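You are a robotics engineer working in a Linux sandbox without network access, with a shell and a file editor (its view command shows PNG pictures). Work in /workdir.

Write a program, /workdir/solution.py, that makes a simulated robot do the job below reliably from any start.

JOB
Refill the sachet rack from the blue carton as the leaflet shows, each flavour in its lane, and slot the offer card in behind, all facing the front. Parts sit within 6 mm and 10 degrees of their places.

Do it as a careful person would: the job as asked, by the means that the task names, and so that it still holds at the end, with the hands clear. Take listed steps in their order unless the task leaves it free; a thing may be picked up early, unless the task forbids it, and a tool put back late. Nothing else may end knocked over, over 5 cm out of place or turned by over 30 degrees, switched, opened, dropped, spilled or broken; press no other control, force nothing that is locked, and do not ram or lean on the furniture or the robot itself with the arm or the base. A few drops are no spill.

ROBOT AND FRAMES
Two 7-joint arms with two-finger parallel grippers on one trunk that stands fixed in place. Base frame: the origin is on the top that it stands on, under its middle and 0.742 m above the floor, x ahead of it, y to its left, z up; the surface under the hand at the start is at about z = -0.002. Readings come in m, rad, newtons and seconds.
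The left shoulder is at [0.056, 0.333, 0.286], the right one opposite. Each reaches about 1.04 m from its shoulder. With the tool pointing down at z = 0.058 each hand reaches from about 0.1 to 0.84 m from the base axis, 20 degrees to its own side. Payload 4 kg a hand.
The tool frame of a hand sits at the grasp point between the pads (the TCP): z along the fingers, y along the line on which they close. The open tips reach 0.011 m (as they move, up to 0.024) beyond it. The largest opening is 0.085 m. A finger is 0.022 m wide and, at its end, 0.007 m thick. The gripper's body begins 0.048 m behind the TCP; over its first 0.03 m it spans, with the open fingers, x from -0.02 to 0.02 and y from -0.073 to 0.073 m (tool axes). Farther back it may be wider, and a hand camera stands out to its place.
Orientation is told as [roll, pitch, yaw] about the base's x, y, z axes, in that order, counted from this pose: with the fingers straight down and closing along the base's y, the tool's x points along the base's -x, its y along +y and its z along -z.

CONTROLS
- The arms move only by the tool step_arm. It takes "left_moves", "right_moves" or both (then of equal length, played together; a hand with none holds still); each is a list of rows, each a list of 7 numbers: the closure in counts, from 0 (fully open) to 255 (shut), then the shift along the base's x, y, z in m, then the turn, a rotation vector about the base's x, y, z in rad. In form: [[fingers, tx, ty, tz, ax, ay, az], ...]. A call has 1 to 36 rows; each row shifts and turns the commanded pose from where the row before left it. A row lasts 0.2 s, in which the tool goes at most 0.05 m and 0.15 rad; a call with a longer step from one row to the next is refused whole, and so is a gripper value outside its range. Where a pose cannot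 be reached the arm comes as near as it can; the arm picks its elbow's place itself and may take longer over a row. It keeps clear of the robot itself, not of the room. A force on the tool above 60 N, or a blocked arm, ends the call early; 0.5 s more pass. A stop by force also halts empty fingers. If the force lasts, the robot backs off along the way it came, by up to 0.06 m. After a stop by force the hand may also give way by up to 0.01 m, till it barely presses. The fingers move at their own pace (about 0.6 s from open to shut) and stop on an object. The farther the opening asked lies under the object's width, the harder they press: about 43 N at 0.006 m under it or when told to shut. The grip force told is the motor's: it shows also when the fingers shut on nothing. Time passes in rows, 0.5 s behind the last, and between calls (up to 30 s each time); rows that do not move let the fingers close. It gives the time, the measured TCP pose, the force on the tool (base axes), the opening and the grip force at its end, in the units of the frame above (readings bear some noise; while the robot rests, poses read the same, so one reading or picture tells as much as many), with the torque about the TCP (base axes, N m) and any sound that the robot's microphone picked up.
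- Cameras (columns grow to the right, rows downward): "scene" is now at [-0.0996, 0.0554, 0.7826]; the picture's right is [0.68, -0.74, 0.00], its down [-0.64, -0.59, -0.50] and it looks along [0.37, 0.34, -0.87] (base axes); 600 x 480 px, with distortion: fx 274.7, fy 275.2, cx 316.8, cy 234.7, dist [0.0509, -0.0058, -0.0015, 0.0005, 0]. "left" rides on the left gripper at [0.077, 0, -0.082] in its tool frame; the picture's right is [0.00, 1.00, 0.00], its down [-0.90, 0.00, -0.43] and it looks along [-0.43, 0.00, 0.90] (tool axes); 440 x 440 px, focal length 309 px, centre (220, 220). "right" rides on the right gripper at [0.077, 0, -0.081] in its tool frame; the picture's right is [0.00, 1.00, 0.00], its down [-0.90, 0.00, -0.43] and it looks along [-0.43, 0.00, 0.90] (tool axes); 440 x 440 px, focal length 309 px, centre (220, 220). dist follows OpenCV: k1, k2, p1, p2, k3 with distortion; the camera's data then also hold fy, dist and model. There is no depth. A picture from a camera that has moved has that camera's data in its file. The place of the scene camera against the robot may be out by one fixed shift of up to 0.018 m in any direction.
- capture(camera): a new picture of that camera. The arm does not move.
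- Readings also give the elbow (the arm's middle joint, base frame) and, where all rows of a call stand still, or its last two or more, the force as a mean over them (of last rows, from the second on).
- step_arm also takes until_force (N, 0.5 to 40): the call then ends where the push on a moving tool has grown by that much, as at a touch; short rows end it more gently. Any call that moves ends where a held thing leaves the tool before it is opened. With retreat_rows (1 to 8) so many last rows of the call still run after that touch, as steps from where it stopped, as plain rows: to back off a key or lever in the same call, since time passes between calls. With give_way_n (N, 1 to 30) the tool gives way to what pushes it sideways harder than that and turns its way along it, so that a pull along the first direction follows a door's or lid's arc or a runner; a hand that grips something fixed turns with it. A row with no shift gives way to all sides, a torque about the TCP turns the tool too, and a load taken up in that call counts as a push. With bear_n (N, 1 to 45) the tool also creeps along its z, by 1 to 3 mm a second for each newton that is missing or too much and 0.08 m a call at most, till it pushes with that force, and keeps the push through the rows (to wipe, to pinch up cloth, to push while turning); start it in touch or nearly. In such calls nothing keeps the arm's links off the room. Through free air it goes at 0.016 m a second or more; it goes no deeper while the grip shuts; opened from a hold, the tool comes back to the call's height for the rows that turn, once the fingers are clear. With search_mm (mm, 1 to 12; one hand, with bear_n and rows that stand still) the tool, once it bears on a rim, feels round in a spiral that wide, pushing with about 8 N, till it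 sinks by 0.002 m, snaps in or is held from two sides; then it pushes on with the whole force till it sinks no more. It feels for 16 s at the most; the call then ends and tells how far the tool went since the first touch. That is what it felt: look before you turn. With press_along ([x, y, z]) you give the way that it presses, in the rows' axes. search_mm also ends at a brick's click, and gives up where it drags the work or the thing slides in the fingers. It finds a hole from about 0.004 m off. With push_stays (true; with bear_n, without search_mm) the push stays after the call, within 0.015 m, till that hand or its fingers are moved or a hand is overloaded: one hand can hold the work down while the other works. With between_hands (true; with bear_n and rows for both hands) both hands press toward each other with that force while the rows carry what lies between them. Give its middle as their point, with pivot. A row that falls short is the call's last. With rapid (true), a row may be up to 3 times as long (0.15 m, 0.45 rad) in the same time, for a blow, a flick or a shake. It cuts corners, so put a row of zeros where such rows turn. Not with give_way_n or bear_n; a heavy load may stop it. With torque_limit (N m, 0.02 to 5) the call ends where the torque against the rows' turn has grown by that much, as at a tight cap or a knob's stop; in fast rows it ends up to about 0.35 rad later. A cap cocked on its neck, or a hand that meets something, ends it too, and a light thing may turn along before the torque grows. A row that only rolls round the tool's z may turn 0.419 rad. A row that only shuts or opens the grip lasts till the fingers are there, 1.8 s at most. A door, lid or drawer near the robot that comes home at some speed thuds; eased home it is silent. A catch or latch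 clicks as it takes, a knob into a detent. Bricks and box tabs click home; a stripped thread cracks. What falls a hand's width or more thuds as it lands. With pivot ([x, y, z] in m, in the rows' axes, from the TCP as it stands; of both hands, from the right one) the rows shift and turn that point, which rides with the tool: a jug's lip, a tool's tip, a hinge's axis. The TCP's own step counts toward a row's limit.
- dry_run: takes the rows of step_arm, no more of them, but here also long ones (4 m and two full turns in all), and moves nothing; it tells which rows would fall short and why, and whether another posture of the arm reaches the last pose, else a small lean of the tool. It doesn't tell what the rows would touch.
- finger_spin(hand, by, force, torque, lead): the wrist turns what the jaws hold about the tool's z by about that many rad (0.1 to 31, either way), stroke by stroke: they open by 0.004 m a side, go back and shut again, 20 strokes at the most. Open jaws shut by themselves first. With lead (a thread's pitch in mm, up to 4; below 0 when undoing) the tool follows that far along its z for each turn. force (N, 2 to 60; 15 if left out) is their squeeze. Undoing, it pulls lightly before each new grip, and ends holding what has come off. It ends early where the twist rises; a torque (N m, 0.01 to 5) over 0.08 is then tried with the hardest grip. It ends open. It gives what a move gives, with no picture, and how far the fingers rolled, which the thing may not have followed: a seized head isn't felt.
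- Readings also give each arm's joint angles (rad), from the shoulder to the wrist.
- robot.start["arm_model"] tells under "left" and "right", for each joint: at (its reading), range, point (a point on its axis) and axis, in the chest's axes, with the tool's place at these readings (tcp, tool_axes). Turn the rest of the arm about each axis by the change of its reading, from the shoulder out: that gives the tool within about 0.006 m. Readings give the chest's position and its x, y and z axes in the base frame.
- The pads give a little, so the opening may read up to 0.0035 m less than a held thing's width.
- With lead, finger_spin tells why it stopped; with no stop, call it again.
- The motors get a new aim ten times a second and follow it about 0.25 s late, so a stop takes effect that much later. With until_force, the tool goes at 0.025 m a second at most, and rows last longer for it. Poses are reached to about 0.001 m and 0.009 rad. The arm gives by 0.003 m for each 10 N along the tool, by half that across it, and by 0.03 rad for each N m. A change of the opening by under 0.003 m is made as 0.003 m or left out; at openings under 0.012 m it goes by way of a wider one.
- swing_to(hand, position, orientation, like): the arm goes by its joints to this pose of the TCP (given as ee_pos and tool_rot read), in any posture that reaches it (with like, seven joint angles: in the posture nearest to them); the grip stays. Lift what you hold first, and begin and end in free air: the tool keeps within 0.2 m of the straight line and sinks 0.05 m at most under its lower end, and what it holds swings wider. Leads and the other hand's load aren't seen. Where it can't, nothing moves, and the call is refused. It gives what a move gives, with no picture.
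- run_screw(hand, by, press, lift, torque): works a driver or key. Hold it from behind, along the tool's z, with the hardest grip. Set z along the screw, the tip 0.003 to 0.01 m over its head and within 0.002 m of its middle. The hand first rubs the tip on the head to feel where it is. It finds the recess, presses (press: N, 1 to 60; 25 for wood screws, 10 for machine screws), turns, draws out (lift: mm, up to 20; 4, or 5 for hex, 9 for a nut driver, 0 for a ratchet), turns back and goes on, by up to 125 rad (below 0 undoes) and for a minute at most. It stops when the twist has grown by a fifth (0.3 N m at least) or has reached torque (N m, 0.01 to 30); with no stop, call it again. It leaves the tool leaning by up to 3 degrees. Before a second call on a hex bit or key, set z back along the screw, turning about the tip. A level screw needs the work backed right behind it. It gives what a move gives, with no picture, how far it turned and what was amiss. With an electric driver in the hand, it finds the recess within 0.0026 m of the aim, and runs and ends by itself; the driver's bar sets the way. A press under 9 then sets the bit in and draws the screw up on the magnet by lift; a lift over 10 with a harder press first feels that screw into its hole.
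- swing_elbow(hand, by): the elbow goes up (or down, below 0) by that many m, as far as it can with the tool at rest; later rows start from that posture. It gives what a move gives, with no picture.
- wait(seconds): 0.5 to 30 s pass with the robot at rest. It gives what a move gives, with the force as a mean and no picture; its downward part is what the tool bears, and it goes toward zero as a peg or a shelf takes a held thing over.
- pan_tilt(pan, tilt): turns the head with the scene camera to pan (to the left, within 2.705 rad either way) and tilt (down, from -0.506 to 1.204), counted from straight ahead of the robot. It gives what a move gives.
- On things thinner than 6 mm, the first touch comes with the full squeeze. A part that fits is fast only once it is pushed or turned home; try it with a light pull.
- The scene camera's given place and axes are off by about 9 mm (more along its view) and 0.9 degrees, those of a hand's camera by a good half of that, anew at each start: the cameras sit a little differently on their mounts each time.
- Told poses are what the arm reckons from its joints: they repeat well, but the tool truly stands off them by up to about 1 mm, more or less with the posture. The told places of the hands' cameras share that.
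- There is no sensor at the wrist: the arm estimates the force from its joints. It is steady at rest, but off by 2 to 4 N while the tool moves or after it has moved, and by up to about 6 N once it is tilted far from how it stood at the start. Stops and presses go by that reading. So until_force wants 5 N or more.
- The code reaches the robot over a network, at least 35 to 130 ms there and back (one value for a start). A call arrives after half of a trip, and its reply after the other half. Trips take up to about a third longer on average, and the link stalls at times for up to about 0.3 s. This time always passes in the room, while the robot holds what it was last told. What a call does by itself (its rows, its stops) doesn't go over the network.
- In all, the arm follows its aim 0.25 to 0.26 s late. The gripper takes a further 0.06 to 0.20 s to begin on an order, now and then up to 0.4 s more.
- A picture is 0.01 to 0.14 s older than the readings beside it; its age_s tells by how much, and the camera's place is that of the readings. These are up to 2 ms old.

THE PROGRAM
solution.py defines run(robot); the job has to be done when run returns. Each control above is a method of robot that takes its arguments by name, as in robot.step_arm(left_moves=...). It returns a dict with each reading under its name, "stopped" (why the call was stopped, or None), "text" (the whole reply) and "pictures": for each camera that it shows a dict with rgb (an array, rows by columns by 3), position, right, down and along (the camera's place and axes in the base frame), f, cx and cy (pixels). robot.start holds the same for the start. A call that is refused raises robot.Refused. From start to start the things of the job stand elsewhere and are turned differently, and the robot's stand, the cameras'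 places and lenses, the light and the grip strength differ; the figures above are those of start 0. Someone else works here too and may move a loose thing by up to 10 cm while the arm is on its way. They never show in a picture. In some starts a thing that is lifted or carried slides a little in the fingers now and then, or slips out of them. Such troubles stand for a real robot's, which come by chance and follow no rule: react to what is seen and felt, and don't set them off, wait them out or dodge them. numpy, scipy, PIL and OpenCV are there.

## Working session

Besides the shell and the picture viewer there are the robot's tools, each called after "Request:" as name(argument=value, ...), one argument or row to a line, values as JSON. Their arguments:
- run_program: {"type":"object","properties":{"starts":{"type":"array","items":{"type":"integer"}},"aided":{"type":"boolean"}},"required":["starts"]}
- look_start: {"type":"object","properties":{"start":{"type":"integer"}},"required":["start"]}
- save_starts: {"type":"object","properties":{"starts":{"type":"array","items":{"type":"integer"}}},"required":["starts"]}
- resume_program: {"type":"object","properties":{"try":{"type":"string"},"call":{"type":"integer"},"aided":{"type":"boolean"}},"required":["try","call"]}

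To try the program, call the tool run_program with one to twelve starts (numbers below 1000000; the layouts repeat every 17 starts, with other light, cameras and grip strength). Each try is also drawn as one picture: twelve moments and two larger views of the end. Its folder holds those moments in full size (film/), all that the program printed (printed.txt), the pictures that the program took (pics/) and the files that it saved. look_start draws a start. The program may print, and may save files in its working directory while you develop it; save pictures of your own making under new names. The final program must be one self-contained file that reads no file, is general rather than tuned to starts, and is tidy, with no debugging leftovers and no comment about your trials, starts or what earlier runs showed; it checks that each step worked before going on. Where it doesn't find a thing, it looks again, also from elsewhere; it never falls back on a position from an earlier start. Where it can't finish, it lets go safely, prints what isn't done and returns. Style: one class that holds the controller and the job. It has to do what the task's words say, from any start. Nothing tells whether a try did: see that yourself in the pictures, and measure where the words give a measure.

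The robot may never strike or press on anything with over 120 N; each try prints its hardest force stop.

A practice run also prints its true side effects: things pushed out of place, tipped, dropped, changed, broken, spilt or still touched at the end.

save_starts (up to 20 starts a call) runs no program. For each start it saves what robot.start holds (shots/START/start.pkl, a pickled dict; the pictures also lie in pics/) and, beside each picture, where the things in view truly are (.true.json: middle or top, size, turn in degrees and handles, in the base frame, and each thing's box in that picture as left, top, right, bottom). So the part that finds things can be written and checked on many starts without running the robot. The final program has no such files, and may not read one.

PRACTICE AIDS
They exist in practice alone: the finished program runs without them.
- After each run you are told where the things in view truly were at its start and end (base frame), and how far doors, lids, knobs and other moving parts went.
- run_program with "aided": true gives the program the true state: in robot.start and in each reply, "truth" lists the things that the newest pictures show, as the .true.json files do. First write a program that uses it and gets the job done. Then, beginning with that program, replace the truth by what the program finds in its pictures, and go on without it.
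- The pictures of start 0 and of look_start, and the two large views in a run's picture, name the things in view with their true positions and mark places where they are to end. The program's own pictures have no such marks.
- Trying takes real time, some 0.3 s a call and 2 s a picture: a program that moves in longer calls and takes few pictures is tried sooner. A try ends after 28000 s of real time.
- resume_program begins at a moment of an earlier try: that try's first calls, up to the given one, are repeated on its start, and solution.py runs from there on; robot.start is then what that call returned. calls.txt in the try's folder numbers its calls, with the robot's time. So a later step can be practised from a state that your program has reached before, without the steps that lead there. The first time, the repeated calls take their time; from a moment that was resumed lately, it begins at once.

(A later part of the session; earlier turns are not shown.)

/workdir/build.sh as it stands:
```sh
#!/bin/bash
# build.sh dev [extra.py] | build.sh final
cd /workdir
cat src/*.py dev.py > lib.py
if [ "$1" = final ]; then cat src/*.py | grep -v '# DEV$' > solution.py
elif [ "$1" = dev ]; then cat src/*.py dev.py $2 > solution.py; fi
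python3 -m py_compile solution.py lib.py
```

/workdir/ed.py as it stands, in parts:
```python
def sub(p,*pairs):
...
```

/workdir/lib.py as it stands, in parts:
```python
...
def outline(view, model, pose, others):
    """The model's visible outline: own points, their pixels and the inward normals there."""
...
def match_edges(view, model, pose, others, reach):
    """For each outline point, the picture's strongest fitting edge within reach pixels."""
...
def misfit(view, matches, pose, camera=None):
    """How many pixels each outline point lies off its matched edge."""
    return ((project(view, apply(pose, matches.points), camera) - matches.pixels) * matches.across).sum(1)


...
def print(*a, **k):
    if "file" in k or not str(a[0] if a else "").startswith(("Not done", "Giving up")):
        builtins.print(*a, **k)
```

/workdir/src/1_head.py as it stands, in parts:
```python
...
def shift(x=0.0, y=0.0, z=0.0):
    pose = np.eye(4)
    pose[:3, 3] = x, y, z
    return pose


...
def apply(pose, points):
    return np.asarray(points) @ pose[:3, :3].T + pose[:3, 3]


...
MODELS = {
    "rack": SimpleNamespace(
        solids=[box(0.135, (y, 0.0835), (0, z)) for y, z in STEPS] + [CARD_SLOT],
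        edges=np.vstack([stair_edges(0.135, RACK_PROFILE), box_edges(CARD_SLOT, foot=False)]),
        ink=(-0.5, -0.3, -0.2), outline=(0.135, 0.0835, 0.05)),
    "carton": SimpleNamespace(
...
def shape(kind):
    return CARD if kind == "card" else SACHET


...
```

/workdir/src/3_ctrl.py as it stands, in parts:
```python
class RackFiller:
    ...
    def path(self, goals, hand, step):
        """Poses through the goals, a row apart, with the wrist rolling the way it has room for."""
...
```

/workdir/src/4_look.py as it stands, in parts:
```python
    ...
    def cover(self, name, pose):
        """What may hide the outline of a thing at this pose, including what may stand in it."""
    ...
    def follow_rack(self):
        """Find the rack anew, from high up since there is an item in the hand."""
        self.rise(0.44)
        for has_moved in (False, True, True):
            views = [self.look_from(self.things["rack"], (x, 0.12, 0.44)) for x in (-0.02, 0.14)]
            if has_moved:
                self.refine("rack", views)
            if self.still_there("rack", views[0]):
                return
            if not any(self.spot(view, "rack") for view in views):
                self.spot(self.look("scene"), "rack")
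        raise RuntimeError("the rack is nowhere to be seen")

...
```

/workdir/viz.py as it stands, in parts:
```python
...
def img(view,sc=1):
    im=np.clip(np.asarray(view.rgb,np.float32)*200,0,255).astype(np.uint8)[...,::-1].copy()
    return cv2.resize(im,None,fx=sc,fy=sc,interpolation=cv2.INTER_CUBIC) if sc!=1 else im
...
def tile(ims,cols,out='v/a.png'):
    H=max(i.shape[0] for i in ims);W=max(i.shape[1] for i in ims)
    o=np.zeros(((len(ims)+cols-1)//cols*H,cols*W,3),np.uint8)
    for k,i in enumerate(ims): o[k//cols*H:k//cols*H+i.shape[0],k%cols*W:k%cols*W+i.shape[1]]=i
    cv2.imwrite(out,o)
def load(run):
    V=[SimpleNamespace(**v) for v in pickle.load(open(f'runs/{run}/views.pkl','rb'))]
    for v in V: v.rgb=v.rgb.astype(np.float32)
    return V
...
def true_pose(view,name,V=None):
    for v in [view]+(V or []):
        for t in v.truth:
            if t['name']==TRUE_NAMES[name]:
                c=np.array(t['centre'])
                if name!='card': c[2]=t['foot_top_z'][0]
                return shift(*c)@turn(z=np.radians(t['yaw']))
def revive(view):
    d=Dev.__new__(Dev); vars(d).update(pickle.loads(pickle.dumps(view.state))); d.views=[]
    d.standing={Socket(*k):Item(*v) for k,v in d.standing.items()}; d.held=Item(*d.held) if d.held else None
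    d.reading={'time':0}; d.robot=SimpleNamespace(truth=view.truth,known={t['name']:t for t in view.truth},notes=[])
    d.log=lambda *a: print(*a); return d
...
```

```bash
cd /workdir && cat src/5_stray.py
```

```text
    # ------------------------------------------------------------ finding a sachet that slipped

    def slim_solids(self):
        """The known solids, with the sachets as thin as they are at the top."""
        return [(pose, corners * (1, 0.6, 1) if corners is SACHET else corners) for pose, corners in self.solids()]

    def stray_views(self, x, y, yaw=0.0):
        """Pictures from all round a spot in the rack's frame, kept off the wall and the arm's own shoulder."""
        frame = self.things["rack"] @ shift(min(x, -0.03), np.clip(y, -0.15, 0.1)) @ turn(z=yaw)
        pitch = np.clip(-2 * x, 0, 0.4)
        return [self.look_from(frame, *vantage) for vantage in (
            ((0.1, 0.13, 0.3), 0, -0.35, pitch), ((-0.04, 0.17, 0.32), 0, -0.5), ((-0.1, 0.03, 0.3),),
            ((-0.04, -0.17, 0.3), 0, 0.5), ((0.1, -0.08, 0.3), 0, 0.2, pitch))]

    def spot_stray(self, views, flavour):
        """The pose of a sachet that is not accounted for, but for half turns; None if there is none."""
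        lookalikes = [(self.things["rack"], LABELS)]
        if flavour == "sea salt":
            lookalikes.append((self.things["carton"], grown(CARTON, (0.003, 0.003, -0.006))))
        if flavour == "corn":
            lookalikes.append((self.things["rack"], CARD_ZONE))
        for socket, item in self.standing.items():
            if item.kind == flavour:
                lookalikes.append((self.pose_in(socket), grown(SACHET, 0.003)))
            elif flavour == "corn":
                lookalikes.append((self.pose_in(socket), CRACKER))
        evidence = [sachet_evidence(view, flavour, self.slim_solids(), lookalikes, self.cardboard) for view in views]
        cells = apply(self.things["rack"], grid(np.arange(-0.55, 0.35, 0.01), span(0.35, 71), np.arange(0.008, 0.22, 0.01)))
        backing = sum(votes(view, seen, cells) for view, seen in zip(views, evidence))
        pose, score = fit_stray(views, evidence, cells[np.argsort(-backing)[:300]], self.counter)
        self.log("EVENT stray", flavour, round(score, 2), np.round(apply(inv(self.things["rack"]), pose[:3, 3]), 3), self.check_loose(pose))  # DEV
        return pose if score > 0.05 else None

    def right_way_round(self, views, pose):
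        """Of the four poses with this outline, the one that the print on the faces agrees with."""
        def likeness(trial):
            faces = [face_colours(views, trial @ facing, self.slim_solids(), part=WHOLE_FACE) for facing in FACINGS]
            return sum(print_match(face, face is faces[0]) for face in faces if face)

        trials = [pose @ upending @ facing for upending in (np.eye(4), turn(y=np.pi)) for facing in FACINGS]
        self.log("EVENT faces", np.round(sorted(map(likeness, trials)), 2), self.check_loose(max(trials, key=likeness)))  # DEV
        return max(trials, key=likeness)

    def find_stray(self, flavour):
        """Search under the hand, then along the counter, and measure the sachet from close by."""
        under_hand = apply(inv(self.things["rack"]), self.aim["left"][:3, 3])[:2]
        for x, y in (under_hand, (-0.3, 0), (-0.15, 0.1), (-0.15, -0.15), (0.08, 0)):
            views = self.stray_views(x, y)
            for name in ("rack", "carton"):
                if not any(self.still_there(name, view) for view in views):
                    self.locate(name, self.things[name])
            pose = self.spot_stray(views, flavour)
            if pose is not None:
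                local = inv(self.things["rack"]) @ pose
                yaw = np.arctan(-local[0, 1] / (local[1, 1] + 1e-9)) * norm(local[:2, 1])
                views += self.stray_views(*local[:2, 3], yaw)
                pose = self.spot_stray(views, flavour)
            if pose is not None:
                return self.right_way_round(views, pose)
        raise RuntimeError(f"a {flavour} sachet slipped away and is nowhere to be seen")
```

```bash
cd /workdir && cat src/6_job.py; cat dev.py x_move.py x_drop.py ev.py summ.py viz.py
```

```text
    # ------------------------------------------------------------ handling

    def best_grip(self, corners, stations):
        """The top pinch, leaning as little as it can, with which the arm reaches all the stations."""
        usual = stations[0][:3, 0] @ self.things["rack"][:3, 0] > 0
        options = []
        for lean, reverse in product(span(0.42, 15), (False, True)):
            grip = (HALF_TURN if reverse == usual else np.eye(4)) @ top_grip(corners, lean)
            margin = min(self.reach_margin(pose @ grip) for pose in stations)
            options.append((abs(lean) + 0.3 * reverse - 30 * min(margin, 0.012), grip))
        for cost, grip in sorted(options, key=lambda option: option[0])[:16]:
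            if self.can_follow(*[pose @ grip for pose in stations]):
                self.log("grip", round(cost + 0.36, 2), np.round(grip[0, ::2], 2))  # DEV
                return grip
        raise RuntimeError("no grip reaches both the item and its place")

    def carry_route(self, start, target):
        """An item's way from where it is: up, to a place with a view of the rack, then to above its own."""
        rack = self.things["rack"]
        from_carton = target != CARD_PLACE and apply(inv(rack), start[:3, 3])[0] < -0.16
        in_the_way = [other for other in self.standing if other in SLOTS or not from_carton or other.y == target.y
                      and other.x < target.x]
        top = max([self.counter + 0.127] + [self.seat(other)[2, 3] + SACHET[1, 2] for other in in_the_way])
        outlook = shift(-0.02, 0.12) if target == CARD_PLACE else shift(-0.178, target.y)
        level = top + 0.028 + shape(self.wanted(target))[1, 2]
        return [at_height(pose, level) for pose in (start, rack @ outlook, self.seat(target))]

    def close_on(self, pose, width, hand="left"):
        """Close in on a tool pose, stopping at a touch, and close the jaws; tells whether they hold something."""
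        self.move(pose, hand=hand, step=0.01, until_force=TOUCH_FORCE)
        if norm((self.tool(hand) - pose)[:3, 3]) > 0.008:
            self.log('EVENT blocked', hand)  # DEV
            return False
        self.set_jaws(width, hand)
        self.log("pinch" if self.grips(hand) else "EVENT no pinch", hand, self.reading[f"{hand}_gripper_width"], self.reading[f"{hand}_grasp_force"], np.round((self.tool(hand) - pose)[:3, 3], 3))  # DEV
        return self.grips(hand)

    def take(self, kind, pose, grip, width):
        """Pinch an item with the left hand, or draw back if that fails; tells whether it is held."""
        if self.close_on(pose @ grip, width):
            self.held = Item(kind, inv(self.aim["left"]) @ pose)
            self.log("taken", self.check_held())  # DEV
        else:
            self.let_go()
        return self.held is not None

    def still_held(self):
        if not self.grips():
            self.log("EVENT lost", np.round(apply(inv(self.things["rack"]), self.tool()[:3, 3]), 3)) if self.held and self.jaws["left"] in (0, JAWS_ON_FACES, JAWS_ON_EDGES) else None  # DEV
            self.held = None
        return self.held is not None

    def let_go(self, hand="left"):
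        """Open just enough and draw back: straight up, or along the fingers where they lean far."""
        self.set_jaws(np.clip(self.reading[f"{hand}_gripper_width"] + 0.012, 0.02, FULLY_OPEN), hand)
        here = self.aim[hand]
        self.still_held()
        upright = hand == "left" and here[2, 2] < -0.88
        self.move(self.drawn_in(shift(z=0.07) @ here) if upright else here @ BEFORE, hand=hand, step=0.02)

    def pick(self, source, target):
        """Draw an item out of its socket with a grip that suits the target."""
        kind = self.standing[source].kind
        for found_anew in (False, True):
            stands = self.pose_in(source)
            route = self.carry_route(stands, target)
            grip = self.best_grip(shape(kind), [route[0], stands, *route, self.seat(target)])
            self.jaws["left"] = JAWS_CLEAR
            self.travel(shift(z=0.1) @ stands @ grip)
            if self.still_there(source.thing, self.look()) or found_anew:
                break
            self.locate(source.thing, self.things[source.thing])
        del self.standing[source]
        if self.take(kind, stands, grip, 0.0 if kind == "card" else JAWS_ON_FACES):
            self.move(shift(z=source.depth + 0.005) @ stands @ grip, step=0.015)

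    def stand_in(self, target):
        """Lower the held item into its place and let go; off a rim, it tries again a little aside."""
        kind, in_tool = self.held
        foot, seated = [0, 0, shape(kind)[0, 2]], self.seat(target)[2, 3]
        for x, y in CARD_RETRIES if kind == "card" else SACHET_RETRIES:
            goal = self.seat(target) @ shift(x, y)
            self.move(at_height(goal, seated + target.depth + 0.025) @ inv(in_tool), step=0.02)
            if not self.still_held():
                break
            self.log("above", self.check_held())  # DEV
            way = apply(goal, foot) - apply(self.tool() @ in_tool, foot) - [0, 0, 0.002]
            self.move(shift(*way) @ self.aim["left"], step=0.005, until_force=TOUCH_FORCE)
            short = (self.tool() @ in_tool)[2, 3] - seated
            self.log("lower", x, y, round(short, 4), self.check_held())  # DEV
            if self.still_held() and short < target.depth - 0.015:
                self.let_go()
                self.standing[target] = Item(kind, np.eye(4))
                return True
        return False

    def deliver(self, target):
        """Carry the held item to the rack, see that this has stayed, and stand it in; tells whether it went in."""
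        grip = inv(self.held.offset)
        lifted, outlook, _ = self.carry_route(self.aim["left"] @ self.held.offset, target)
        self.move(lifted @ grip, outlook @ grip, step=0.03)
        self.unwind()
        if self.still_held() and not self.still_there("rack", self.look()):
            self.follow_rack()
        if self.still_held():
            self.move(self.drawn_in(at_height(self.seat(target) @ grip, self.aim["left"][2, 3])), step=0.03)
        return self.still_held() and self.stand_in(target)

    def set_down(self, hand="left"):
        """Lower whatever the hand holds till it rests on something, and let go."""
        if self.grips(hand):
            self.move(at_height(self.aim[hand], self.counter + 0.03), hand=hand, step=0.005, until_force=TOUCH_FORCE)
            self.let_go(hand)

    # ------------------------------------------------------------ getting back what slipped

    def stray_grips(self, pose, least_room):
        """Grips that reach a sachet at this pose with the hand clear of all else, best first."""
        rack = self.things["rack"]
        obstacles = (self.slim_solids() + [(rack, COUNTER), (rack, WALL)]
                     + [(self.seat(pocket), POCKET_WALLS) for pocket in POCKETS])
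        options = []
        for grips, opening, closing in STRAY_GRIPS:
            grips = grips[clearance(grips, opening, [(np.eye(4), SACHET)]) > 0.003]
            tools = pose @ grips
            room = np.minimum(clearance(tools, opening, obstacles), clearance(tools @ BEFORE, opening, obstacles))
            caution = clearance(tools, opening, [(rack, LEAFLET_ZONE), (rack, CARD_ZONE)])
            reach = np.array([self.reach_margin(tool) for tool in tools])
            off_middle = norm((grips @ shift(z=fingertip(closing) - 0.008))[:, :3, 3] / SACHET[1], axis=1)
            costs = (tools[:, 2, 2] + 0.2 * grips[:, 2, 2] + 0.5 * off_middle ** 2 - 10 * (opening - closing) - 150 * np.minimum(room, 0.005)
                     - 20 * np.minimum(reach, 0.02) - 10 * np.minimum(caution, 0))
            options += [(costs[i], grips[i], opening, closing) for i in np.flatnonzero((room > least_room) & (reach > 0))]
        return [option[1:] for option in sorted(options, key=lambda option: option[0])]

    def drag_clear(self, pose):
        """Slide a sachet that lies flat against something into the open, and not off the counter."""
        footing = [apply(place, grid(*corners.T)) for place, corners in self.solids()]
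        footing += [self.shoulder["left"] + grid(*box(0.04, 0.04, 0).T), apply(self.things["rack"], grid(span(0.4, 2), [0.3], [0]))]
        on_counter = Delaunay(np.vstack(footing)[:, :2])
        ways = grid(span(0.04, 9), span(0.04, 9), [0])
        ways = ways[on_counter.find_simplex((pose[:3, 3] + ways)[:, :2]) >= 0]
        if not len(ways):
            raise RuntimeError("a sachet lies too near the counter's edge")
        room = np.min([gaps(np.array([shift(*way) @ pose for way in ways]), SACHET, *solid) for solid in self.solids()], axis=0)
        way = ways[np.argmax(np.minimum(room, 0.03) - 0.1 * norm(ways, axis=1))]
        presses = np.array([shift(*pose[:3, 3]) @ turn(z=spin) @ DOWN @ shift(z=-fingertip(0)) for spin in ALL_ROUND])
        press = presses[clearance(presses, 0, self.solids()).argmax()]
        self.log("EVENT drag", way, round(room.max(), 3), round(clearance(presses, 0, self.solids()).max(), 3))  # DEV
        self.jaws["left"] = 0.003
        self.travel(shift(z=0.2) @ press)
        self.move(press, until_force=TOUCH_FORCE)
        if norm((self.tool() - press)[:3, 3]) < 0.015:
            self.move(shift(*way) @ self.aim["left"], step=0.004, bear_n=6.0)
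        self.rise(0.25)

    def pick_up(self, flavour, pose):
        """Take a stray sachet however it lies and lift it clear; tells whether it is held."""
        lies_flat = pose[2, 3] < self.counter + 0.018
        grips = self.stray_grips(pose, 0.002 if lies_flat else -0.007)
        if lies_flat and not grips:
            self.drag_clear(pose)
            return False
        for grip, opening, closing in grips[:60]:
            before = pose @ grip @ BEFORE
            overhead = self.drawn_in(upright(before, (*before[:2, 3], self.counter + 0.35)))
            if self.can_follow(overhead, before, pose @ grip):
                break
        else:
            raise RuntimeError(f"a {flavour} sachet lies where the hand cannot take it")
        self.log("EVENT plan", opening, "tilt", np.round(np.degrees(np.arccos([-(pose @ grip)[2, 2], -grip[2, 2]]))), np.round((grip @ shift(z=fingertip(closing)))[:3, 3], 3))  # DEV
        self.jaws["left"] = opening
        self.travel(overhead)
        if self.move(before, until_force=TOUCH_FORCE) and self.take(flavour, pose, grip, closing):
            self.move(shift(z=0.02) @ before, step=0.01)
        self.move(overhead, step=0.02)
        return self.still_held()

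    def helping_grip(self, left_grips):
        """A grip for the right hand that keeps clear of each of the left's and that both arms reach."""
        left_hand = [(grip, part) for grip, width in zip(left_grips, (self.jaws["left"], JAWS_ON_FACES))
                     for part in WRIST + gripper_boxes(width + 0.005)]
        grips = FACE_GRIPS[clearance(FACE_GRIPS, JAWS_WIDE, [(np.eye(4), SACHET)]) > 0.01]
        room = np.min([clearance(grips, width, left_hand) for width in (JAWS_ON_FACES, JAWS_WIDE)], axis=0)
        in_line = np.max([abs(grips[:, :3, 2] @ grip[:3, 2]) for grip in left_grips], axis=0)
        off_middle = norm((grips @ shift(z=0.012))[:, :3, 3], axis=1)
        costs = in_line + 20 * off_middle - 100 * np.minimum(room, 0.015)
        for grip in grips[[i for i in np.argsort(costs) if room[i] > 0.003 and in_line[i] < 0.9][:30]]:
            meetings = [meeting_pose(left_grip, grip) for left_grip in left_grips]
            if (self.can_follow(*[meeting @ grip for meeting in meetings], hand="right")
                    and all(self.can_follow(upright(meeting @ own, WAITING), meeting @ own @ BEFORE, meeting @ own)
                            for meeting, own in zip(meetings, left_grips))):
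                self.log("EVENT helping", np.round((grip @ shift(z=0.024))[:3, 3], 3), np.round(np.degrees(np.arccos([grip[:3, 2] @ g[:3, 2] for g in left_grips]))), round(room[[np.allclose(g, grip) for g in grips]][0], 3))  # DEV
                return grip
        raise RuntimeError("the hands cannot pass the sachet between them")

    def change_grip(self, new_grip):
        """Let the right hand hold the sachet while the left takes it anew."""
        kind, old_grip = self.held.kind, inv(self.held.offset)
        right_grip = self.helping_grip([old_grip, new_grip])
        first, second = meeting_pose(old_grip, right_grip), meeting_pose(new_grip, right_grip)
        self.jaws["right"] = JAWS_WIDE
        self.move(first @ right_grip @ BEFORE, hand="right")
        self.move(upright(first @ old_grip, WAITING))
        self.unwind()
        self.move(first @ old_grip @ BEFORE, first @ old_grip)
        if self.still_held() and self.close_on(first @ right_grip, JAWS_ON_FACES, "right"):
            self.log("EVENT passed", self.check_held())  # DEV
            self.let_go()
            self.move(upright(self.aim["left"], WAITING))
            self.move(second @ right_grip, hand="right")
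            self.jaws["left"] = JAWS_WIDE
            self.travel(upright(second @ new_grip, WAITING))
            self.move(second @ new_grip @ BEFORE)
            self.take(kind, second, new_grip, JAWS_ON_FACES)
        if self.still_held():
            self.let_go("right")
            self.log("EVENT retaken", self.check_held())  # DEV
        self.move(upright(self.aim["left"], WAITING))
        self.park_right_arm()
        self.set_down("right")

    def retrieve(self, flavour, target):
        """Find a sachet that got away. Note it if it stands in a socket, or else get hold of its top."""
        pose = self.find_stray(flavour)
        for socket, facing in product(SLOTS + POCKETS, FACINGS):
            seat = self.seat(socket) @ facing
            top_off = apply(inv(seat) @ pose, [0, 0, 0.05]) - [0, 0, 0.05]
            if socket not in self.standing and norm(top_off) < 0.015 and norm(turn_between(seat, pose)) < 0.2:
                self.log("EVENT stands", socket[:3], facing[0, 0])  # DEV
                self.standing[socket] = Item(flavour, facing)
                return
        if gaps(pose[None], SACHET, self.things["rack"], CARD_ZONE)[0] < 0:
            self.find_card()
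        if self.pick_up(flavour, pose):
            stations = [self.things["rack"] @ shift(-0.18, target.y, 0.3), shift(z=0.16) @ self.seat(target), self.seat(target)]
            grip = inv(self.held.offset)
            by_the_top = abs(grip[1, 1]) > 0.9 and grip[2, 2] < -0.9 and grip[2, 3] > 0.04
            if not (by_the_top and self.can_follow(*[station @ grip for station in stations])):
                self.change_grip(self.best_grip(SACHET, stations))
            if self.still_held() and self.held.offset[2, 2] < -0.9:
                self.move(stations[0] @ inv(self.held.offset))
            else:
                self.set_down()

    # ------------------------------------------------------------ the job

    def wanted(self, target):
        return "card" if target == CARD_PLACE else self.lanes[target.x]

    def is_done(self, socket):
        item = self.standing.get(socket)
        return item is not None and socket.thing == "rack" and item.kind == self.wanted(socket) and item.offset[0, 0] > 0

    def source_of(self, kind):
        """Where to take the next item from: a misplaced one first, then those that need the most room."""
        sources = [socket for socket, item in self.standing.items() if item.kind == kind and not self.is_done(socket)]
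        if not sources:
            raise RuntimeError(f"there is no {kind} to take")
        return min(sources, key=lambda socket: (socket.thing != "rack", self.standing[socket].offset[0, 0] > 0,
                                                -norm(self.seat(socket)[:3, 3] - self.shoulder["left"])))

    def confirm(self, target, strayed):
        """Look whether the item just let go stands in its place, and strike it off if it does not."""
        kind = self.wanted(target)
        if kind == "card":
            self.read_card(target, self.views_round(self.seat(target) @ shift(z=CARD[0, 2])))
        elif not self.sachet_stands(target, kind, check_print=strayed):
            del self.standing[target]
        return target in self.standing

    def fill(self, target):
        """Get the right item into one place of the rack, going after it if it gets away."""
        kind = self.wanted(target)
        self.jaws["left"] = FULLY_OPEN
        if kind == "card":
            self.find_card()
        stock = self.count(kind)
        for _ in range(6):
            strayed = self.count(kind) < stock
            if not strayed:
                self.pick(self.source_of(kind), target)
            elif kind != "card":
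                self.retrieve(kind, target)
            elif not self.confirm(target, strayed):
                self.find_card()
            if self.still_held() and self.deliver(target):
                self.confirm(target, strayed)
            self.set_down()
            self.jaws["left"] = FULLY_OPEN
            if self.is_done(target):
                return
        raise RuntimeError(f"{describe(target)} does not stay in its place")

    def run(self):
        targets = POCKETS + [CARD_PLACE]
        try:
            self.park_right_arm()
            self.survey()
            for target in targets:
                self.fill(target)
        except (RuntimeError, self.robot.Refused) as trouble:
            print(f"Giving up: {trouble}.")
            self.log("SAY", trouble)  # DEV
        with suppress(self.robot.Refused):
            self.set_down()
            self.rise(0.35)
        for target in targets:
            if not self.is_done(target):
                print(f"Not done: {describe(target)}.")


def run(robot):
    RackFiller(robot).run()


# ================================================================ DEV wrapper (practice only)
import pickle, time, traceback
np.set_printoptions(legacy="1.25", suppress=True)


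class Spy:
    def __init__(self, robot):
        self._r = robot
        self.start = robot.start
        self.Refused = robot.Refused
        self.truth = list(robot.start.get("truth") or [])
        self.known = {}
        self.notes = []
        self._note(robot.start)

    def _note(self, reply):
        if reply.get("truth") is not None:
            self.truth = reply["truth"]
            for t in self.truth:
                o = self.known.get(t["name"])
                if o and not t["name"].endswith(("sachet", "offer card")) and "yaw" in t and (
                        norm(np.subtract(o["centre"], t["centre"])) > .002 or abs(o["yaw"] - t["yaw"]) > 1):
                    self.notes.append(f"EVENT moved {t['name']} {o['centre']} {o['yaw']} -> {t['centre']} {t['yaw']}")
                self.known[t["name"]] = t

    def __getattr__(self, name):
        f = getattr(self._r, name)

        def call(**k):
            reply = f(**k)
            self._note(reply)
            if name != "dry_run" and reply.get("stopped"):
                self.notes.append(f"STOP {reply['stopped'][:60]} F {reply.get('left_force')}")
            if "sound" in reply.get("text", "") or "heard" in reply.get("text", ""):
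                self.notes.append("SOUND " + " | ".join(l for l in reply["text"].splitlines() if "sound" in l or "heard" in l)[:150])
            return reply
        return call


TRUE_NAMES = {"rack": "sachet rack", "carton": "blue refill carton", "holder": "card holder", "card": "offer card"}


class Dev(RackFiller):
    def __init__(self, robot):
        self.views = []
        super().__init__(Spy(robot))

    def log(self, *a):
        with open("log.txt", "a") as f:
            for note in self.robot.notes:
                print("   ", note, file=f)
            self.robot.notes = []
            print(f"[{self.reading['time']:.0f} v{len(self.views) - 1}]", *a, file=f)

    def check(self, name, pose):
        t = self.robot.known.get(TRUE_NAMES[name])
        if not t:
            return ""
        c = np.array(t["centre"])
        if name != "card":
            c[2] = t["foot_top_z"][0]
        e = np.degrees(wrap(2 * (np.arctan2(pose[1, 0], pose[0, 0]) - np.radians(t["yaw"]))) / 2)
        return f"err {np.round(-apply(inv(pose), c) * 1e3, 1)} yaw {e:.2f}"

    def check_loose(self, pose):
        T = [t for t in self.robot.truth if t["name"].endswith(("sachet", "offer card"))]
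        if not T:
            return ""
        t = min(T, key=lambda t: norm(t["centre"] - pose[:3, 3]))
        e = np.degrees(wrap(np.radians(t["yaw"]) - np.arctan2(pose[1, 0], pose[0, 0])))
        return f"{t['name'][:4]} true-est {np.round(apply(inv(pose), t['centre']) * 1e3, 1)} yaw {e:.1f} tilt {t['tilt']}/{np.degrees(np.arccos(np.clip(pose[2, 2], -1, 1))):.0f}"

    def check_held(self):
        return self.check_loose(self.tool() @ self.held.offset) if self.held else ""

    def look(self, *a, **k):
        view = super().look(*a, **k)
        self.views.append(dict(vars(view), rgb=view.rgb.astype(np.float16), truth=self.robot.truth, tool=self.tool(),
                               width=self.reading["left_gripper_width"],
                               state=pickle.loads(pickle.dumps({k: ({tuple(a): tuple(b) for a, b in v.items()} if k == "standing" else tuple(v) if k == "held" and v else v) for k, v in vars(self).items() if k not in ("robot", "views", "reading") and not callable(v)}))))
        return view


def run(robot):
    dev = Dev(robot)
    try:
        EXPERIMENT(dev) if "EXPERIMENT" in globals() else dev.run()
    except Exception:
        dev.log("TRACE", *[l.strip() for l in traceback.format_exc().splitlines() if "^" not in l and "~" not in l][-7:])
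    dev.log("END cpu", round(time.process_time(), 1))
    with open("views.pkl", "wb") as f:
        pickle.dump(dev.views, f)


import builtins
def print(*a, **k):
    if "file" in k or not str(a[0] if a else "").startswith(("Not done", "Giving up")):
        builtins.print(*a, **k)


def EXPERIMENT(dev):
    rng = np.random.default_rng(int(abs(np.sum(dev.robot.start["pictures"]["scene"]["rgb"], dtype=np.int64))) % 99991)
    def fake(name):
        a, s = rng.uniform(0, 7), rng.uniform(.02, .1)
        dev.things[name] = dev.things[name] @ shift(s * np.cos(a), s * np.sin(a)) @ turn(z=rng.normal() * .1)
        dev.log("EVENT faked", name, round(s * np.cos(a), 3), round(s * np.sin(a), 3))
    racks, picks = {POCKETS[rng.integers(9)], CARD_PLACE}, {POCKETS[rng.integers(9)], CARD_PLACE}
    deliver, pick = dev.deliver, dev.pick
    def deliver_(t):
        if t in racks:
            racks.discard(t); fake("rack")
        return deliver(t)
    def pick_(s, t):
        if t in picks:
            picks.discard(t); fake(s.thing)
        return pick(s, t)
    dev.deliver, dev.pick = deliver_, pick_
    dev.run()


def with_drops(dev, count=3, among=9, card=False):
    """Practice only: lets go of the held thing at a random moment of some carries."""
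    rng = np.random.default_rng(int(abs(np.sum(dev.robot.start["pictures"]["scene"]["rgb"], dtype=np.int64))) % 99991)
    plan = {9} if card else {int(rng.integers(3)) * 3 + lane for lane in rng.permutation(3)[:count]}
    state = dict(n=-1, held=None)
    real = dev.move

    def move(*goals, **k):
        carrying = dev.held is not None and k.get("step") == 0.03
        if carrying and dev.held is not state["held"]:
            state["held"] = dev.held
            state["n"] = state["target"]
            state["leg"] = int(rng.random() < 0.35)
        if carrying and state["n"] in plan:
            state["leg"] -= 1
            if state["leg"] < 0:
                plan.discard(state["n"])
                rows = dev.rows(dev.path(goals, "left", 0.03), "left")
                shut = rows[0][0]
                rows = rows[:int(rng.integers(min(3, len(rows)), len(rows) + 1))]
                for row in rows[-3:]:
                    row[0] = 180
                rows += [[180, 0, 0, 0, 0, 0, 0]] * 2 + [[shut, 0, 0, 0, 0, 0, 0]] * 3
                for i in range(0, len(rows), 36):
                    dev.reading = dev.robot.step_arm(left_moves=rows[i:i + 36])
                dev.aim["left"] = dev.tool()
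                return False
        return real(*goals, **k)
    fill = dev.fill

    def fill_(target):
        state["target"] = (POCKETS + [CARD_PLACE]).index(target)
        return fill(target)
    dev.fill = fill_
    dev.move = move


def EXPERIMENT(dev):
    with_drops(dev)
    dev.run()
import sys,glob,re
for d in sorted(glob.glob(f'runs/{sys.argv[1]}_start*'),key=lambda d:int(d.split('start')[1])):
    L=[re.sub(' +',' ',l).replace('[ ','[').replace('EVENT ','!') for l in open(d+'/log.txt').read().splitlines()]
    print('==',d[5:],L[-1],'placed',sum(' placed ' in l for l in L)); ev=False
    for i,l in enumerate(L):
        if '!lost' in l or '!no pinch' in l: ev=True
        if '!passed' in l or '!retaken' in l: continue
        if '!stray' in l:
            if '!faces' not in L[i+1] and float(re.search(r' (-?\d\.\d+) \[',l).group(1))>.05: continue
            l=l[:l.index(']',15)+1]
        if '!' in l or any(k in l for k in ('TRACE','limit','SAY','leant',' over ')) or re.search(r'lower (?!0 0 )',l) or (ev and ' above ' in l) or ('short' in l and l.endswith(']')) or ('pinch' in l and ' 0.0' in l and re.search(r't 0\.0[67]',l)): print(' ',l[:170])
        if ' placed ' in l: ev=False
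import sys,glob,re
for d in sorted(glob.glob(f'runs/{sys.argv[1]}_start*'),key=lambda d:int(d.split('start')[1])):
    L=open(d+'/log.txt').read().splitlines()
    cal=[l for l in L if 'calibrated' in l]
    placed=[l for l in L if ' placed ' in l]
    num=lambda l:[float(x) for x in re.search(r'true-est \[(.*?)\]',l).group(1).split()]
    slides=[round(num(l)[2]) for l in L if ' above ' in l and 'true-est' in l and abs(num(l)[2])>3.5]
    print('==',d[5:],L[-1][:12],'placed',len(placed),'worst',max([max(map(abs,num(l))) for l in placed if 'true-est' in l],default=0),'slides',slides,re.sub(' +',' ',' '.join(re.findall(r'err (\[.*?\])',cal[-1]))) if cal else '', 'cal',len(cal))
    for l in L:
        if any(k in l for k in ('EVENT','TRACE','SOUND','limit','SAY')) or re.search(r'lower (?!0 0 )',l) or ('short' in l and l.endswith('[]') and len(sys.argv)>2): print('   ',re.sub(' +',' ',l)[:260])
from lib import *
def img(view,sc=1):
    im=np.clip(np.asarray(view.rgb,np.float32)*200,0,255).astype(np.uint8)[...,::-1].copy()
    return cv2.resize(im,None,fx=sc,fy=sc,interpolation=cv2.INTER_CUBIC) if sc!=1 else im
def wire(im,view,pose,corners,col=(0,255,0),sc=1):
    c=grid(*corners.T); p=(project(view,apply(pose,c))+.5)*sc-.5
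    for i in range(8):
        for b in (1,2,4):
            if i&b==0 and abs(p[[i,i|b]]).max()<5000: cv2.line(im,tuple(np.round(p[i]*16).astype(int)),tuple(np.round(p[i|b]*16).astype(int)),col,1,cv2.LINE_AA,4)
def tile(ims,cols,out='v/a.png'):
    H=max(i.shape[0] for i in ims);W=max(i.shape[1] for i in ims)
    o=np.zeros(((len(ims)+cols-1)//cols*H,cols*W,3),np.uint8)
    for k,i in enumerate(ims): o[k//cols*H:k//cols*H+i.shape[0],k%cols*W:k%cols*W+i.shape[1]]=i
    cv2.imwrite(out,o)
def load(run):
    V=[SimpleNamespace(**v) for v in pickle.load(open(f'runs/{run}/views.pkl','rb'))]
    for v in V: v.rgb=v.rgb.astype(np.float32)
    return V
import json
class Fake:
    Refused=Exception
    def __init__(s,k):
        s.start=pickle.load(open(f'shots/{k}/start.pkl','rb'))
        j=json.load(open(f'shots/{k}/pics/000_scene.true.json'))
        s.start['truth']=j['things'] if isinstance(j,dict) else j
    def capture(s,camera): return {'pictures':s.start['pictures']}
def true_pose(view,name,V=None):
    for v in [view]+(V or []):
        for t in v.truth:
            if t['name']==TRUE_NAMES[name]:
                c=np.array(t['centre'])
                if name!='card': c[2]=t['foot_top_z'][0]
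                return shift(*c)@turn(z=np.radians(t['yaw']))
def revive(view):
    d=Dev.__new__(Dev); vars(d).update(pickle.loads(pickle.dumps(view.state))); d.views=[]
    d.standing={Socket(*k):Item(*v) for k,v in d.standing.items()}; d.held=Item(*d.held) if d.held else None
    d.reading={'time':0}; d.robot=SimpleNamespace(truth=view.truth,known={t['name']:t for t in view.truth},notes=[])
    d.log=lambda *a: print(*a); return d
def show(run,idx,cols=3,sc=1,wires=True):
    V=load(run); ims=[]
    for i in idx:
        v=V[i]; im=img(v,sc)
        if wires:
            for n,p in v.state['things'].items():
                for s in MODELS[n].solids: wire(im,v,p,s,sc=sc)
        cv2.putText(im,str(i),(3,14),0,.5,(0,255,255)); ims.append(im)
    tile(ims,cols)
if __name__=='__main__':
    import sys
    show(sys.argv[1],eval(sys.argv[2]),int(sys.argv[3]),float(sys.argv[4]),len(sys.argv)<6)
```

```bash
cd /workdir && grep -n "track" runs/022_start3/log.txt | tail -8; grep -n "track" runs/022_start8/log.txt | tail -5; cat t21.py; cat ed.py
```

```text
133:[526 v66] track carton 0.9 0.82 [ 0.2 -0.2  0. ] err [-0.1  0.2 -0.2] yaw 0.32
136:[537 v67] track rack 1.0 1.0 [1.2 0.8 0. ] err [ 1.4  0.7 -0.2] yaw 0.01
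141:[553 v69] track carton 1.0 1.0 [ 0.3 -0.   0. ] err [-0.   0.3 -0.2] yaw 0.31
144:[565 v70] track rack 1.0 1.0 [1.2 0.6 0. ] err [ 1.3  0.5 -0.2] yaw 0.01
149:[581 v72] track carton 1.0 1.0 [ 0.1 -0.5  0. ] err [-0.2 -0.1 -0.2] yaw 0.32
152:[591 v73] track rack 1.0 1.0 [1.2 0.5 0. ] err [ 1.3  0.4 -0.2] yaw 0.01
162:[620 v80] track holder 1.0 1.0 [-0.4  0.4  0. ] err [-0.9 -0.  -0.2] yaw -0.36
165:[632 v81] track rack 0.69 0.66 [-0.3 -6.5  0. ] err [-0.2 -6.6 -0.2] yaw -0.01
145:[580 v69] track rack 1.0 1.0 [1.3 0.6 0. ] err [ 1.3  0.9 -1.5] yaw 0.36
152:[595 v71] track carton 0.93 0.86 [ 0.4 -0.4  0. ] err [ 0.3 -0.1 -1.5] yaw -0.15
155:[606 v72] track rack 1.0 1.0 [1. 0. 0.] err [ 1.   0.3 -1.5] yaw 0.36
167:[636 v79] track holder 1.0 1.0 [-0.4  0.3  0. ] err [-0.3  0.9 -1.5] yaw 0.18
170:[648 v80] track rack 0.73 0.67 [-0.8 -5.4  0. ] err [-0.8 -5.2 -1.5] yaw 0.36
from viz import *
import glob,re
def chk(d,name,v,p0):
    m,o=MODELS[name],d.cover(name,p0)
    p=fit_pose([v],m,p0,o,(0.003,0.003,0,0,0,0.001),(5,3,2))
    f=support(v,m,p,o); return f.share,f.weaker_share,norm((p-p0)[:2,3]),norm(turn_between(p0,p))
def go(r):
    V=load(r[5:]); out=[]; rng=np.random.default_rng(1)
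    L=open(r+'/log.txt').read()
    for i,name in sorted(set(re.findall(r'v(\d+)\] (?:EVENT )?track (\w+)',L))):
        v=V[int(i)]
        if v.width>.06: continue
        d=revive(v); p=d.things[name]; t=true_pose(v,name)
        if t is None or norm((t-p)[:2,3])>.004: continue
        kind=name+('+'+('card' if d.held.kind=='card' else 's') if d.held else '')
        out.append((kind,0,*chk(d,name,v,p),r,i))
        for _ in range(3):
            a=rng.uniform(0,7); s=rng.uniform(.015,.1)
            out.append((kind,s,*chk(d,name,v,p@shift(s*np.cos(a),s*np.sin(a))@turn(z=rng.choice([0,rng.normal()*.15]))),r,i))
    return out
from multiprocessing import Pool
R=sum(Pool(2).map(go,[r for r in sorted(glob.glob('runs/01[679]_*')+glob.glob('runs/02[01]_*'))],1),[]); pickle.dump(R,open('T.pkl','wb'))
for k in sorted({r[0] for r in R}):
    A=np.array([r[1:6] for r in R if r[0]==k]); T,F=A[A[:,0]==0],A[A[:,0]>0]
    print(k,len(T),'true share',np.percentile(T[:,1],[0,2,50]).round(2),'weak',np.percentile(T[:,2],[0,2,50]).round(2),'shift',np.percentile(T[:,3]*1e3,[50,98,100]).round(1),'yaw',T[:,4].max().round(3),'| missed',[(w,round(np.mean((F[:,2]>w)&(F[:,3]<.007)),3)) for w in (.3,.4,.5)])
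def sub(p,*pairs):
    s=open(p).read()
    for a,b in pairs:
        if isinstance(a,tuple):
            i=s.index(a[0]); j=s.index(a[1],i) if a[1] else len(s); s=s[:i]+b+s[j:]
        else:
            assert a in s,(p,a); s=s.replace(a,b)
    open(p,'w').write(s)
```

```bash
cd /workdir && ./build.sh lib && cat > t24.py <<'E'
from viz import *
ims=[]
for r,i in (("022_start3",81),("022_start8",80)):
    V=load(r); v=V[i]; d=revive(v); p=d.things['rack']; m=MODELS['rack']; o=d.cover('rack',p)
    sc=2; im=img(v,sc)
    pts,px,ac=outline(v,m,p,o); M=match_edges(v,m,p,o,5)
    for a,b,f in zip(px,M.pixels,M.found):
        cv2.circle(im,tuple(np.round((a+.5)*sc-.5).astype(int)),1,(0,255,0),-1)
        if f: cv2.circle(im,tuple(np.round((b+.5)*sc-.5).astype(int)),1,(0,0,255),-1)
    ims.append(im)
tile(ims,2)
E
python3 t24.py
```

```text
(no output)
```

View /workdir/v/a.png

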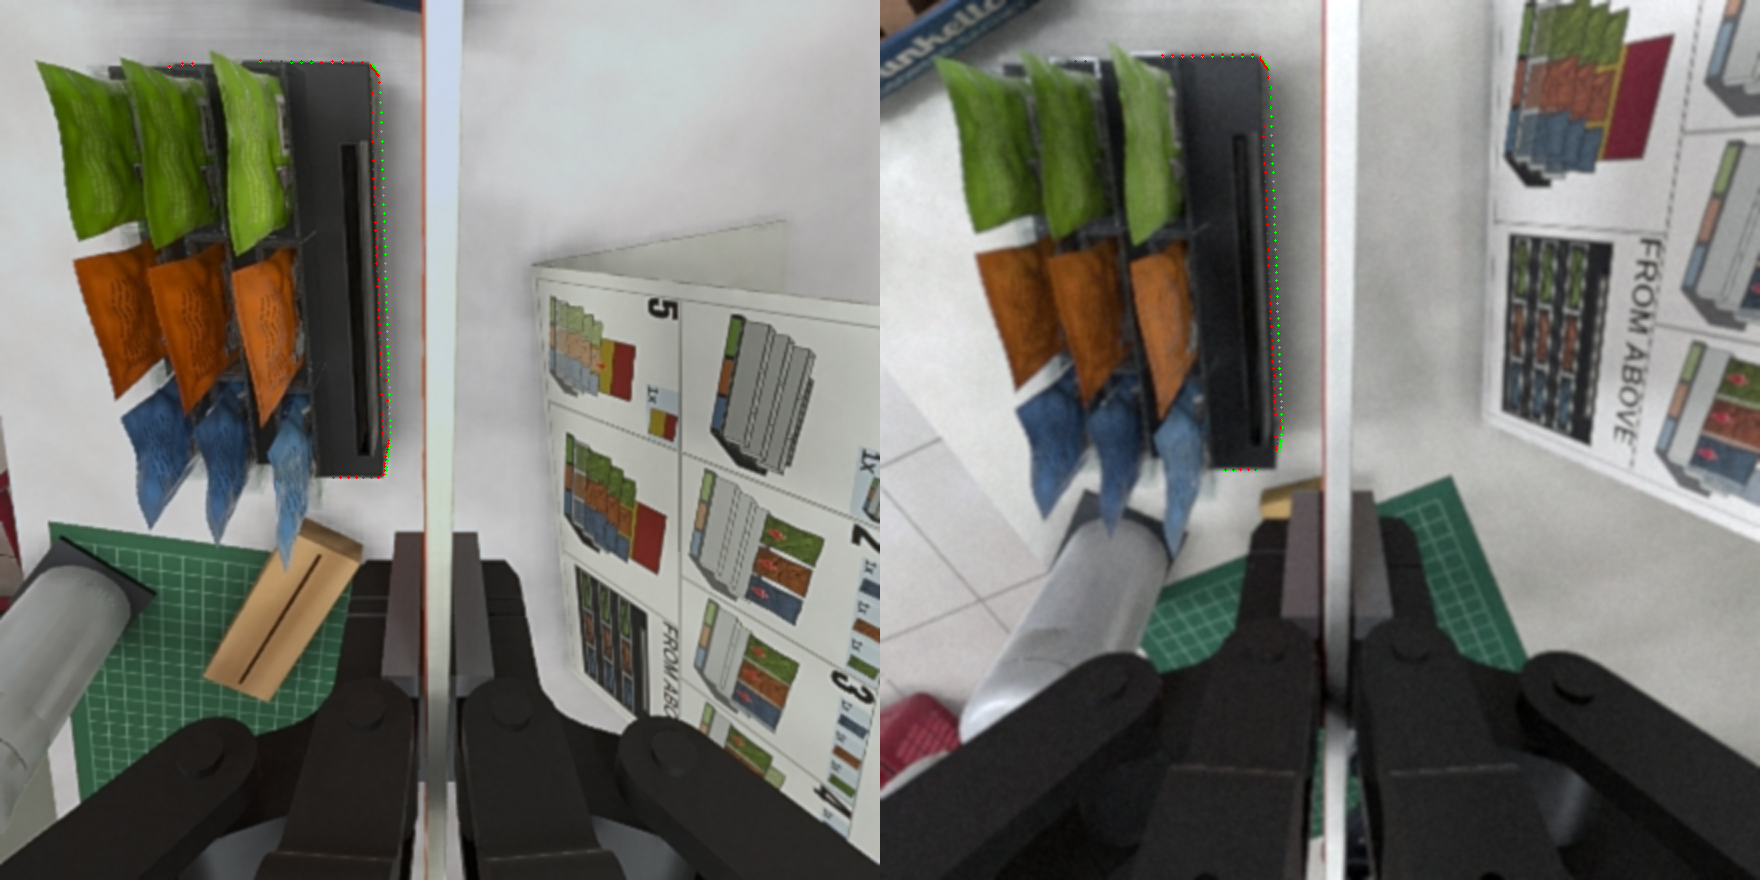

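```bash
cd /workdir && cat > t25.py <<'E'
from viz import *
import glob
# per model edge group: mean misfit in mm (positive = real edge inside the model)
res={}
m=MODELS['rack']
for r in sorted(glob.glob('runs/02[012]_*'))[:8]:
    V=load(r[5:])
    for i,v in enumerate(V):
        if i<14 or 'rack' not in v.state['things'] or v.rgb.shape[0]!=440: continue
        d=revive(v); p=true_pose(v,'rack')
        if p is None: continue
        o=d.cover('rack',p); M=match_edges(v,m,p,o,6)
        if not len(M.points): continue
        e=-misfit(v,M,p); dist=norm(apply(p,M.points)-v.camera[:3,3],axis=1)
        eye=apply(inv(p),v.camera[:3,3])
        for pt,ee,dd,f in zip(M.points,e,dist,M.found):
            if not f: continue
            if abs(abs(pt[0])-0.135)<1e-4: key=('side',np.sign(pt[0]),'foot' if pt[2]<1e-4 else 'back' if pt[1]>0.083 else 'front' if pt[1]<-0.083 else 'top')
            else: key=('long',round(pt[1],4),round(pt[2],3))
            ang=np.degrees(np.arctan2(eye[1]-pt[1],eye[2]-pt[2]))
            res.setdefault(key,[]).append((ee*dd/309*1e3,ang))
for k,a in sorted(res.items(),key=str):
    a=np.array(a)
    if len(a)>200:
        print(k,len(a),np.percentile(a[:,0],[10,50,90]).round(1), [(lo,round(float(np.median(a[(a[:,1]>lo)&(a[:,1]<=lo+10),0])),1)) for lo in range(-50,50,10) if ((a[:,1]>lo)&(a[:,1]<=lo+10)).sum()>30] if k[0]=='long' else '')
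E
python3 t25.py; python3 - <<'E'
import os; os.chdir('/workdir')
import sys; sys.path.insert(0,'.')
from viz import *
V=load('022_start3'); v=V[81]
a=img(v,6)[150:900,900:1300]
a=np.clip((a/255.)**.55*255,0,255).astype(np.uint8)
v=V[82]; b=img(v,2); b=np.clip((b/255.)**.55*255,0,255).astype(np.uint8)
tile([a,b],2)
E
```

```text
('long', -0.0835, 0.0) 3201 [-0.2  3.9  9.9] [(-40, -0.0), (-30, 2.7), (-20, 8.0), (-10, 1.6)]
('long', -0.0835, 0.03) 6065 [-0.4  0.5  1.5] [(0, -0.2), (10, 0.2), (20, 0.6), (30, 0.7), (40, 0.9)]
('long', 0.08, 0.116) 2323 [-0.5  0.6  1.4] [(-50, 1.1), (-40, 0.8), (-30, 0.5), (-20, 0.3), (-10, -0.2)]
('long', 0.0835, 0.0) 4400 [0.7 1.7 3.6] [(0, 2.0), (10, 1.6), (20, 2.1)]
('long', 0.0835, 0.07) 2225 [-0.3  0.8  1.6] [(-50, 1.3), (-40, 1.1), (-30, 1.2), (-20, 0.9), (-10, 0.6)]
('side', -1.0, 'back') 2021 [0.  1.1 2.4] 
('side', -1.0, 'foot') 5110 [0.5 1.9 3.5] 
('side', -1.0, 'front') 747 [0.3 1.2 2.1] 
('side', -1.0, 'top') 1768 [-1.2  0.2  1.5] 
('side', 1.0, 'back') 642 [0.3 0.8 1.6] 
('side', 1.0, 'foot') 729 [-0.5  2.3  6.9] 
('side', 1.0, 'front') 428 [0.  1.2 6.9] 
('side', 1.0, 'top') 2421 [-0.5  0.9  1.7] 
```

View /workdir/v/a.png

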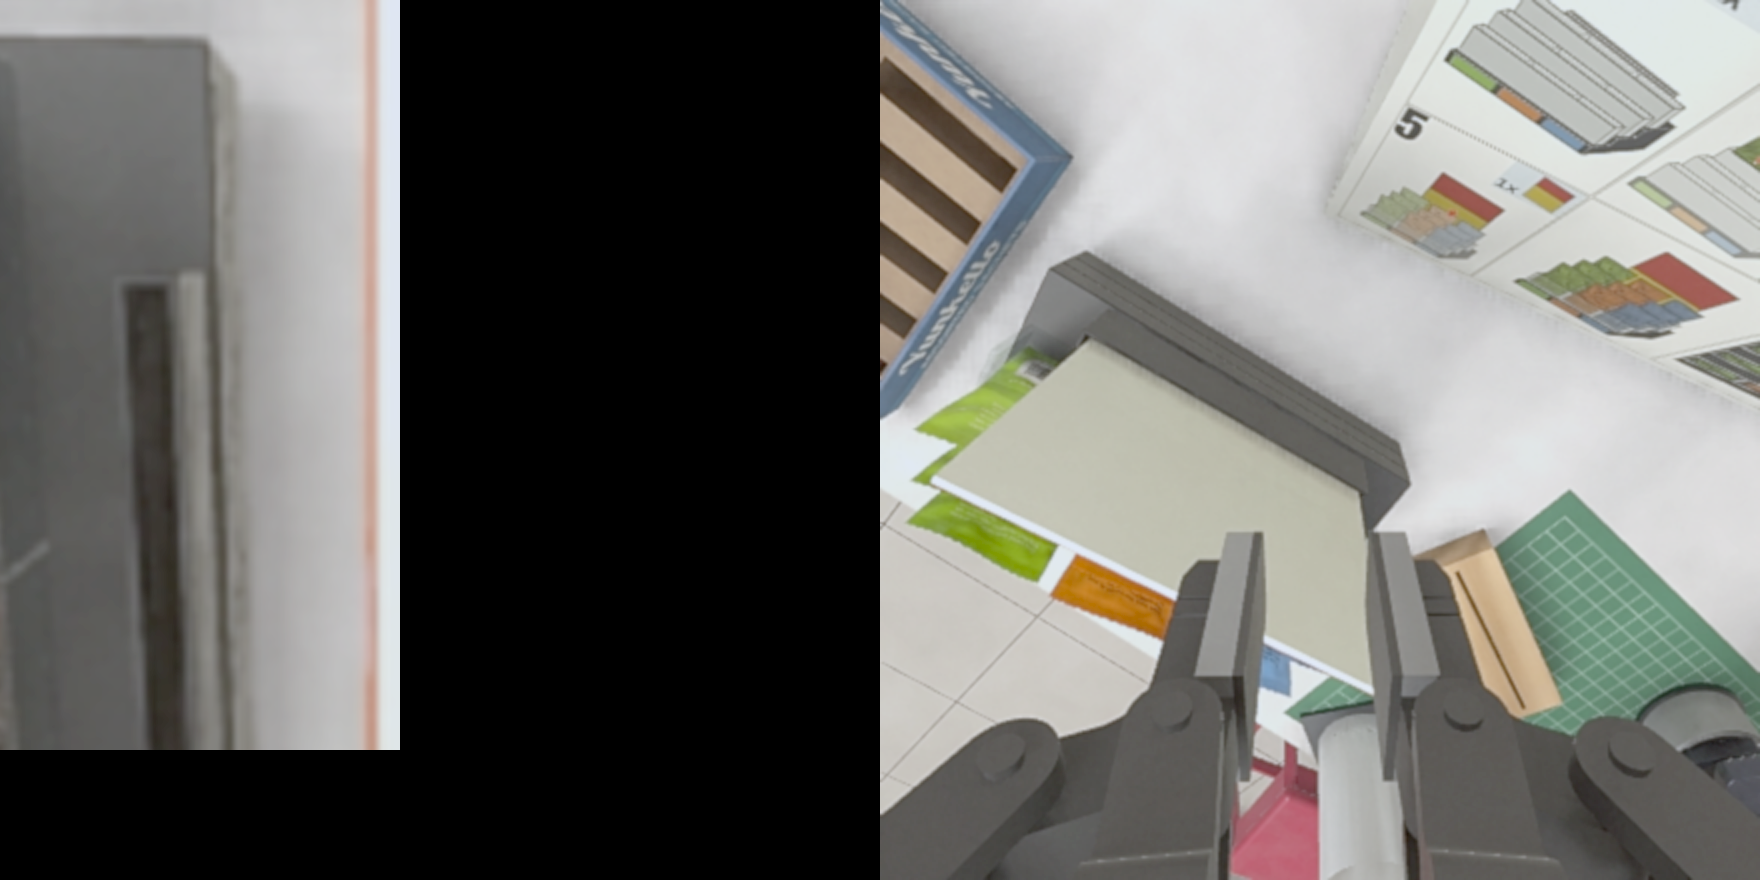

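```bash
cd /workdir && python3 - <<'E'
from ed import sub
sub('src/6_job.py',("shift(-0.02, 0.12) if","shift(-0.02, 0.015) if"))
sub('src/4_look.py',("(x, 0.12, 0.44)","(x, 0.015, 0.44)"))
E
./build.sh dev x_move.py
```

```text
(no output)
```

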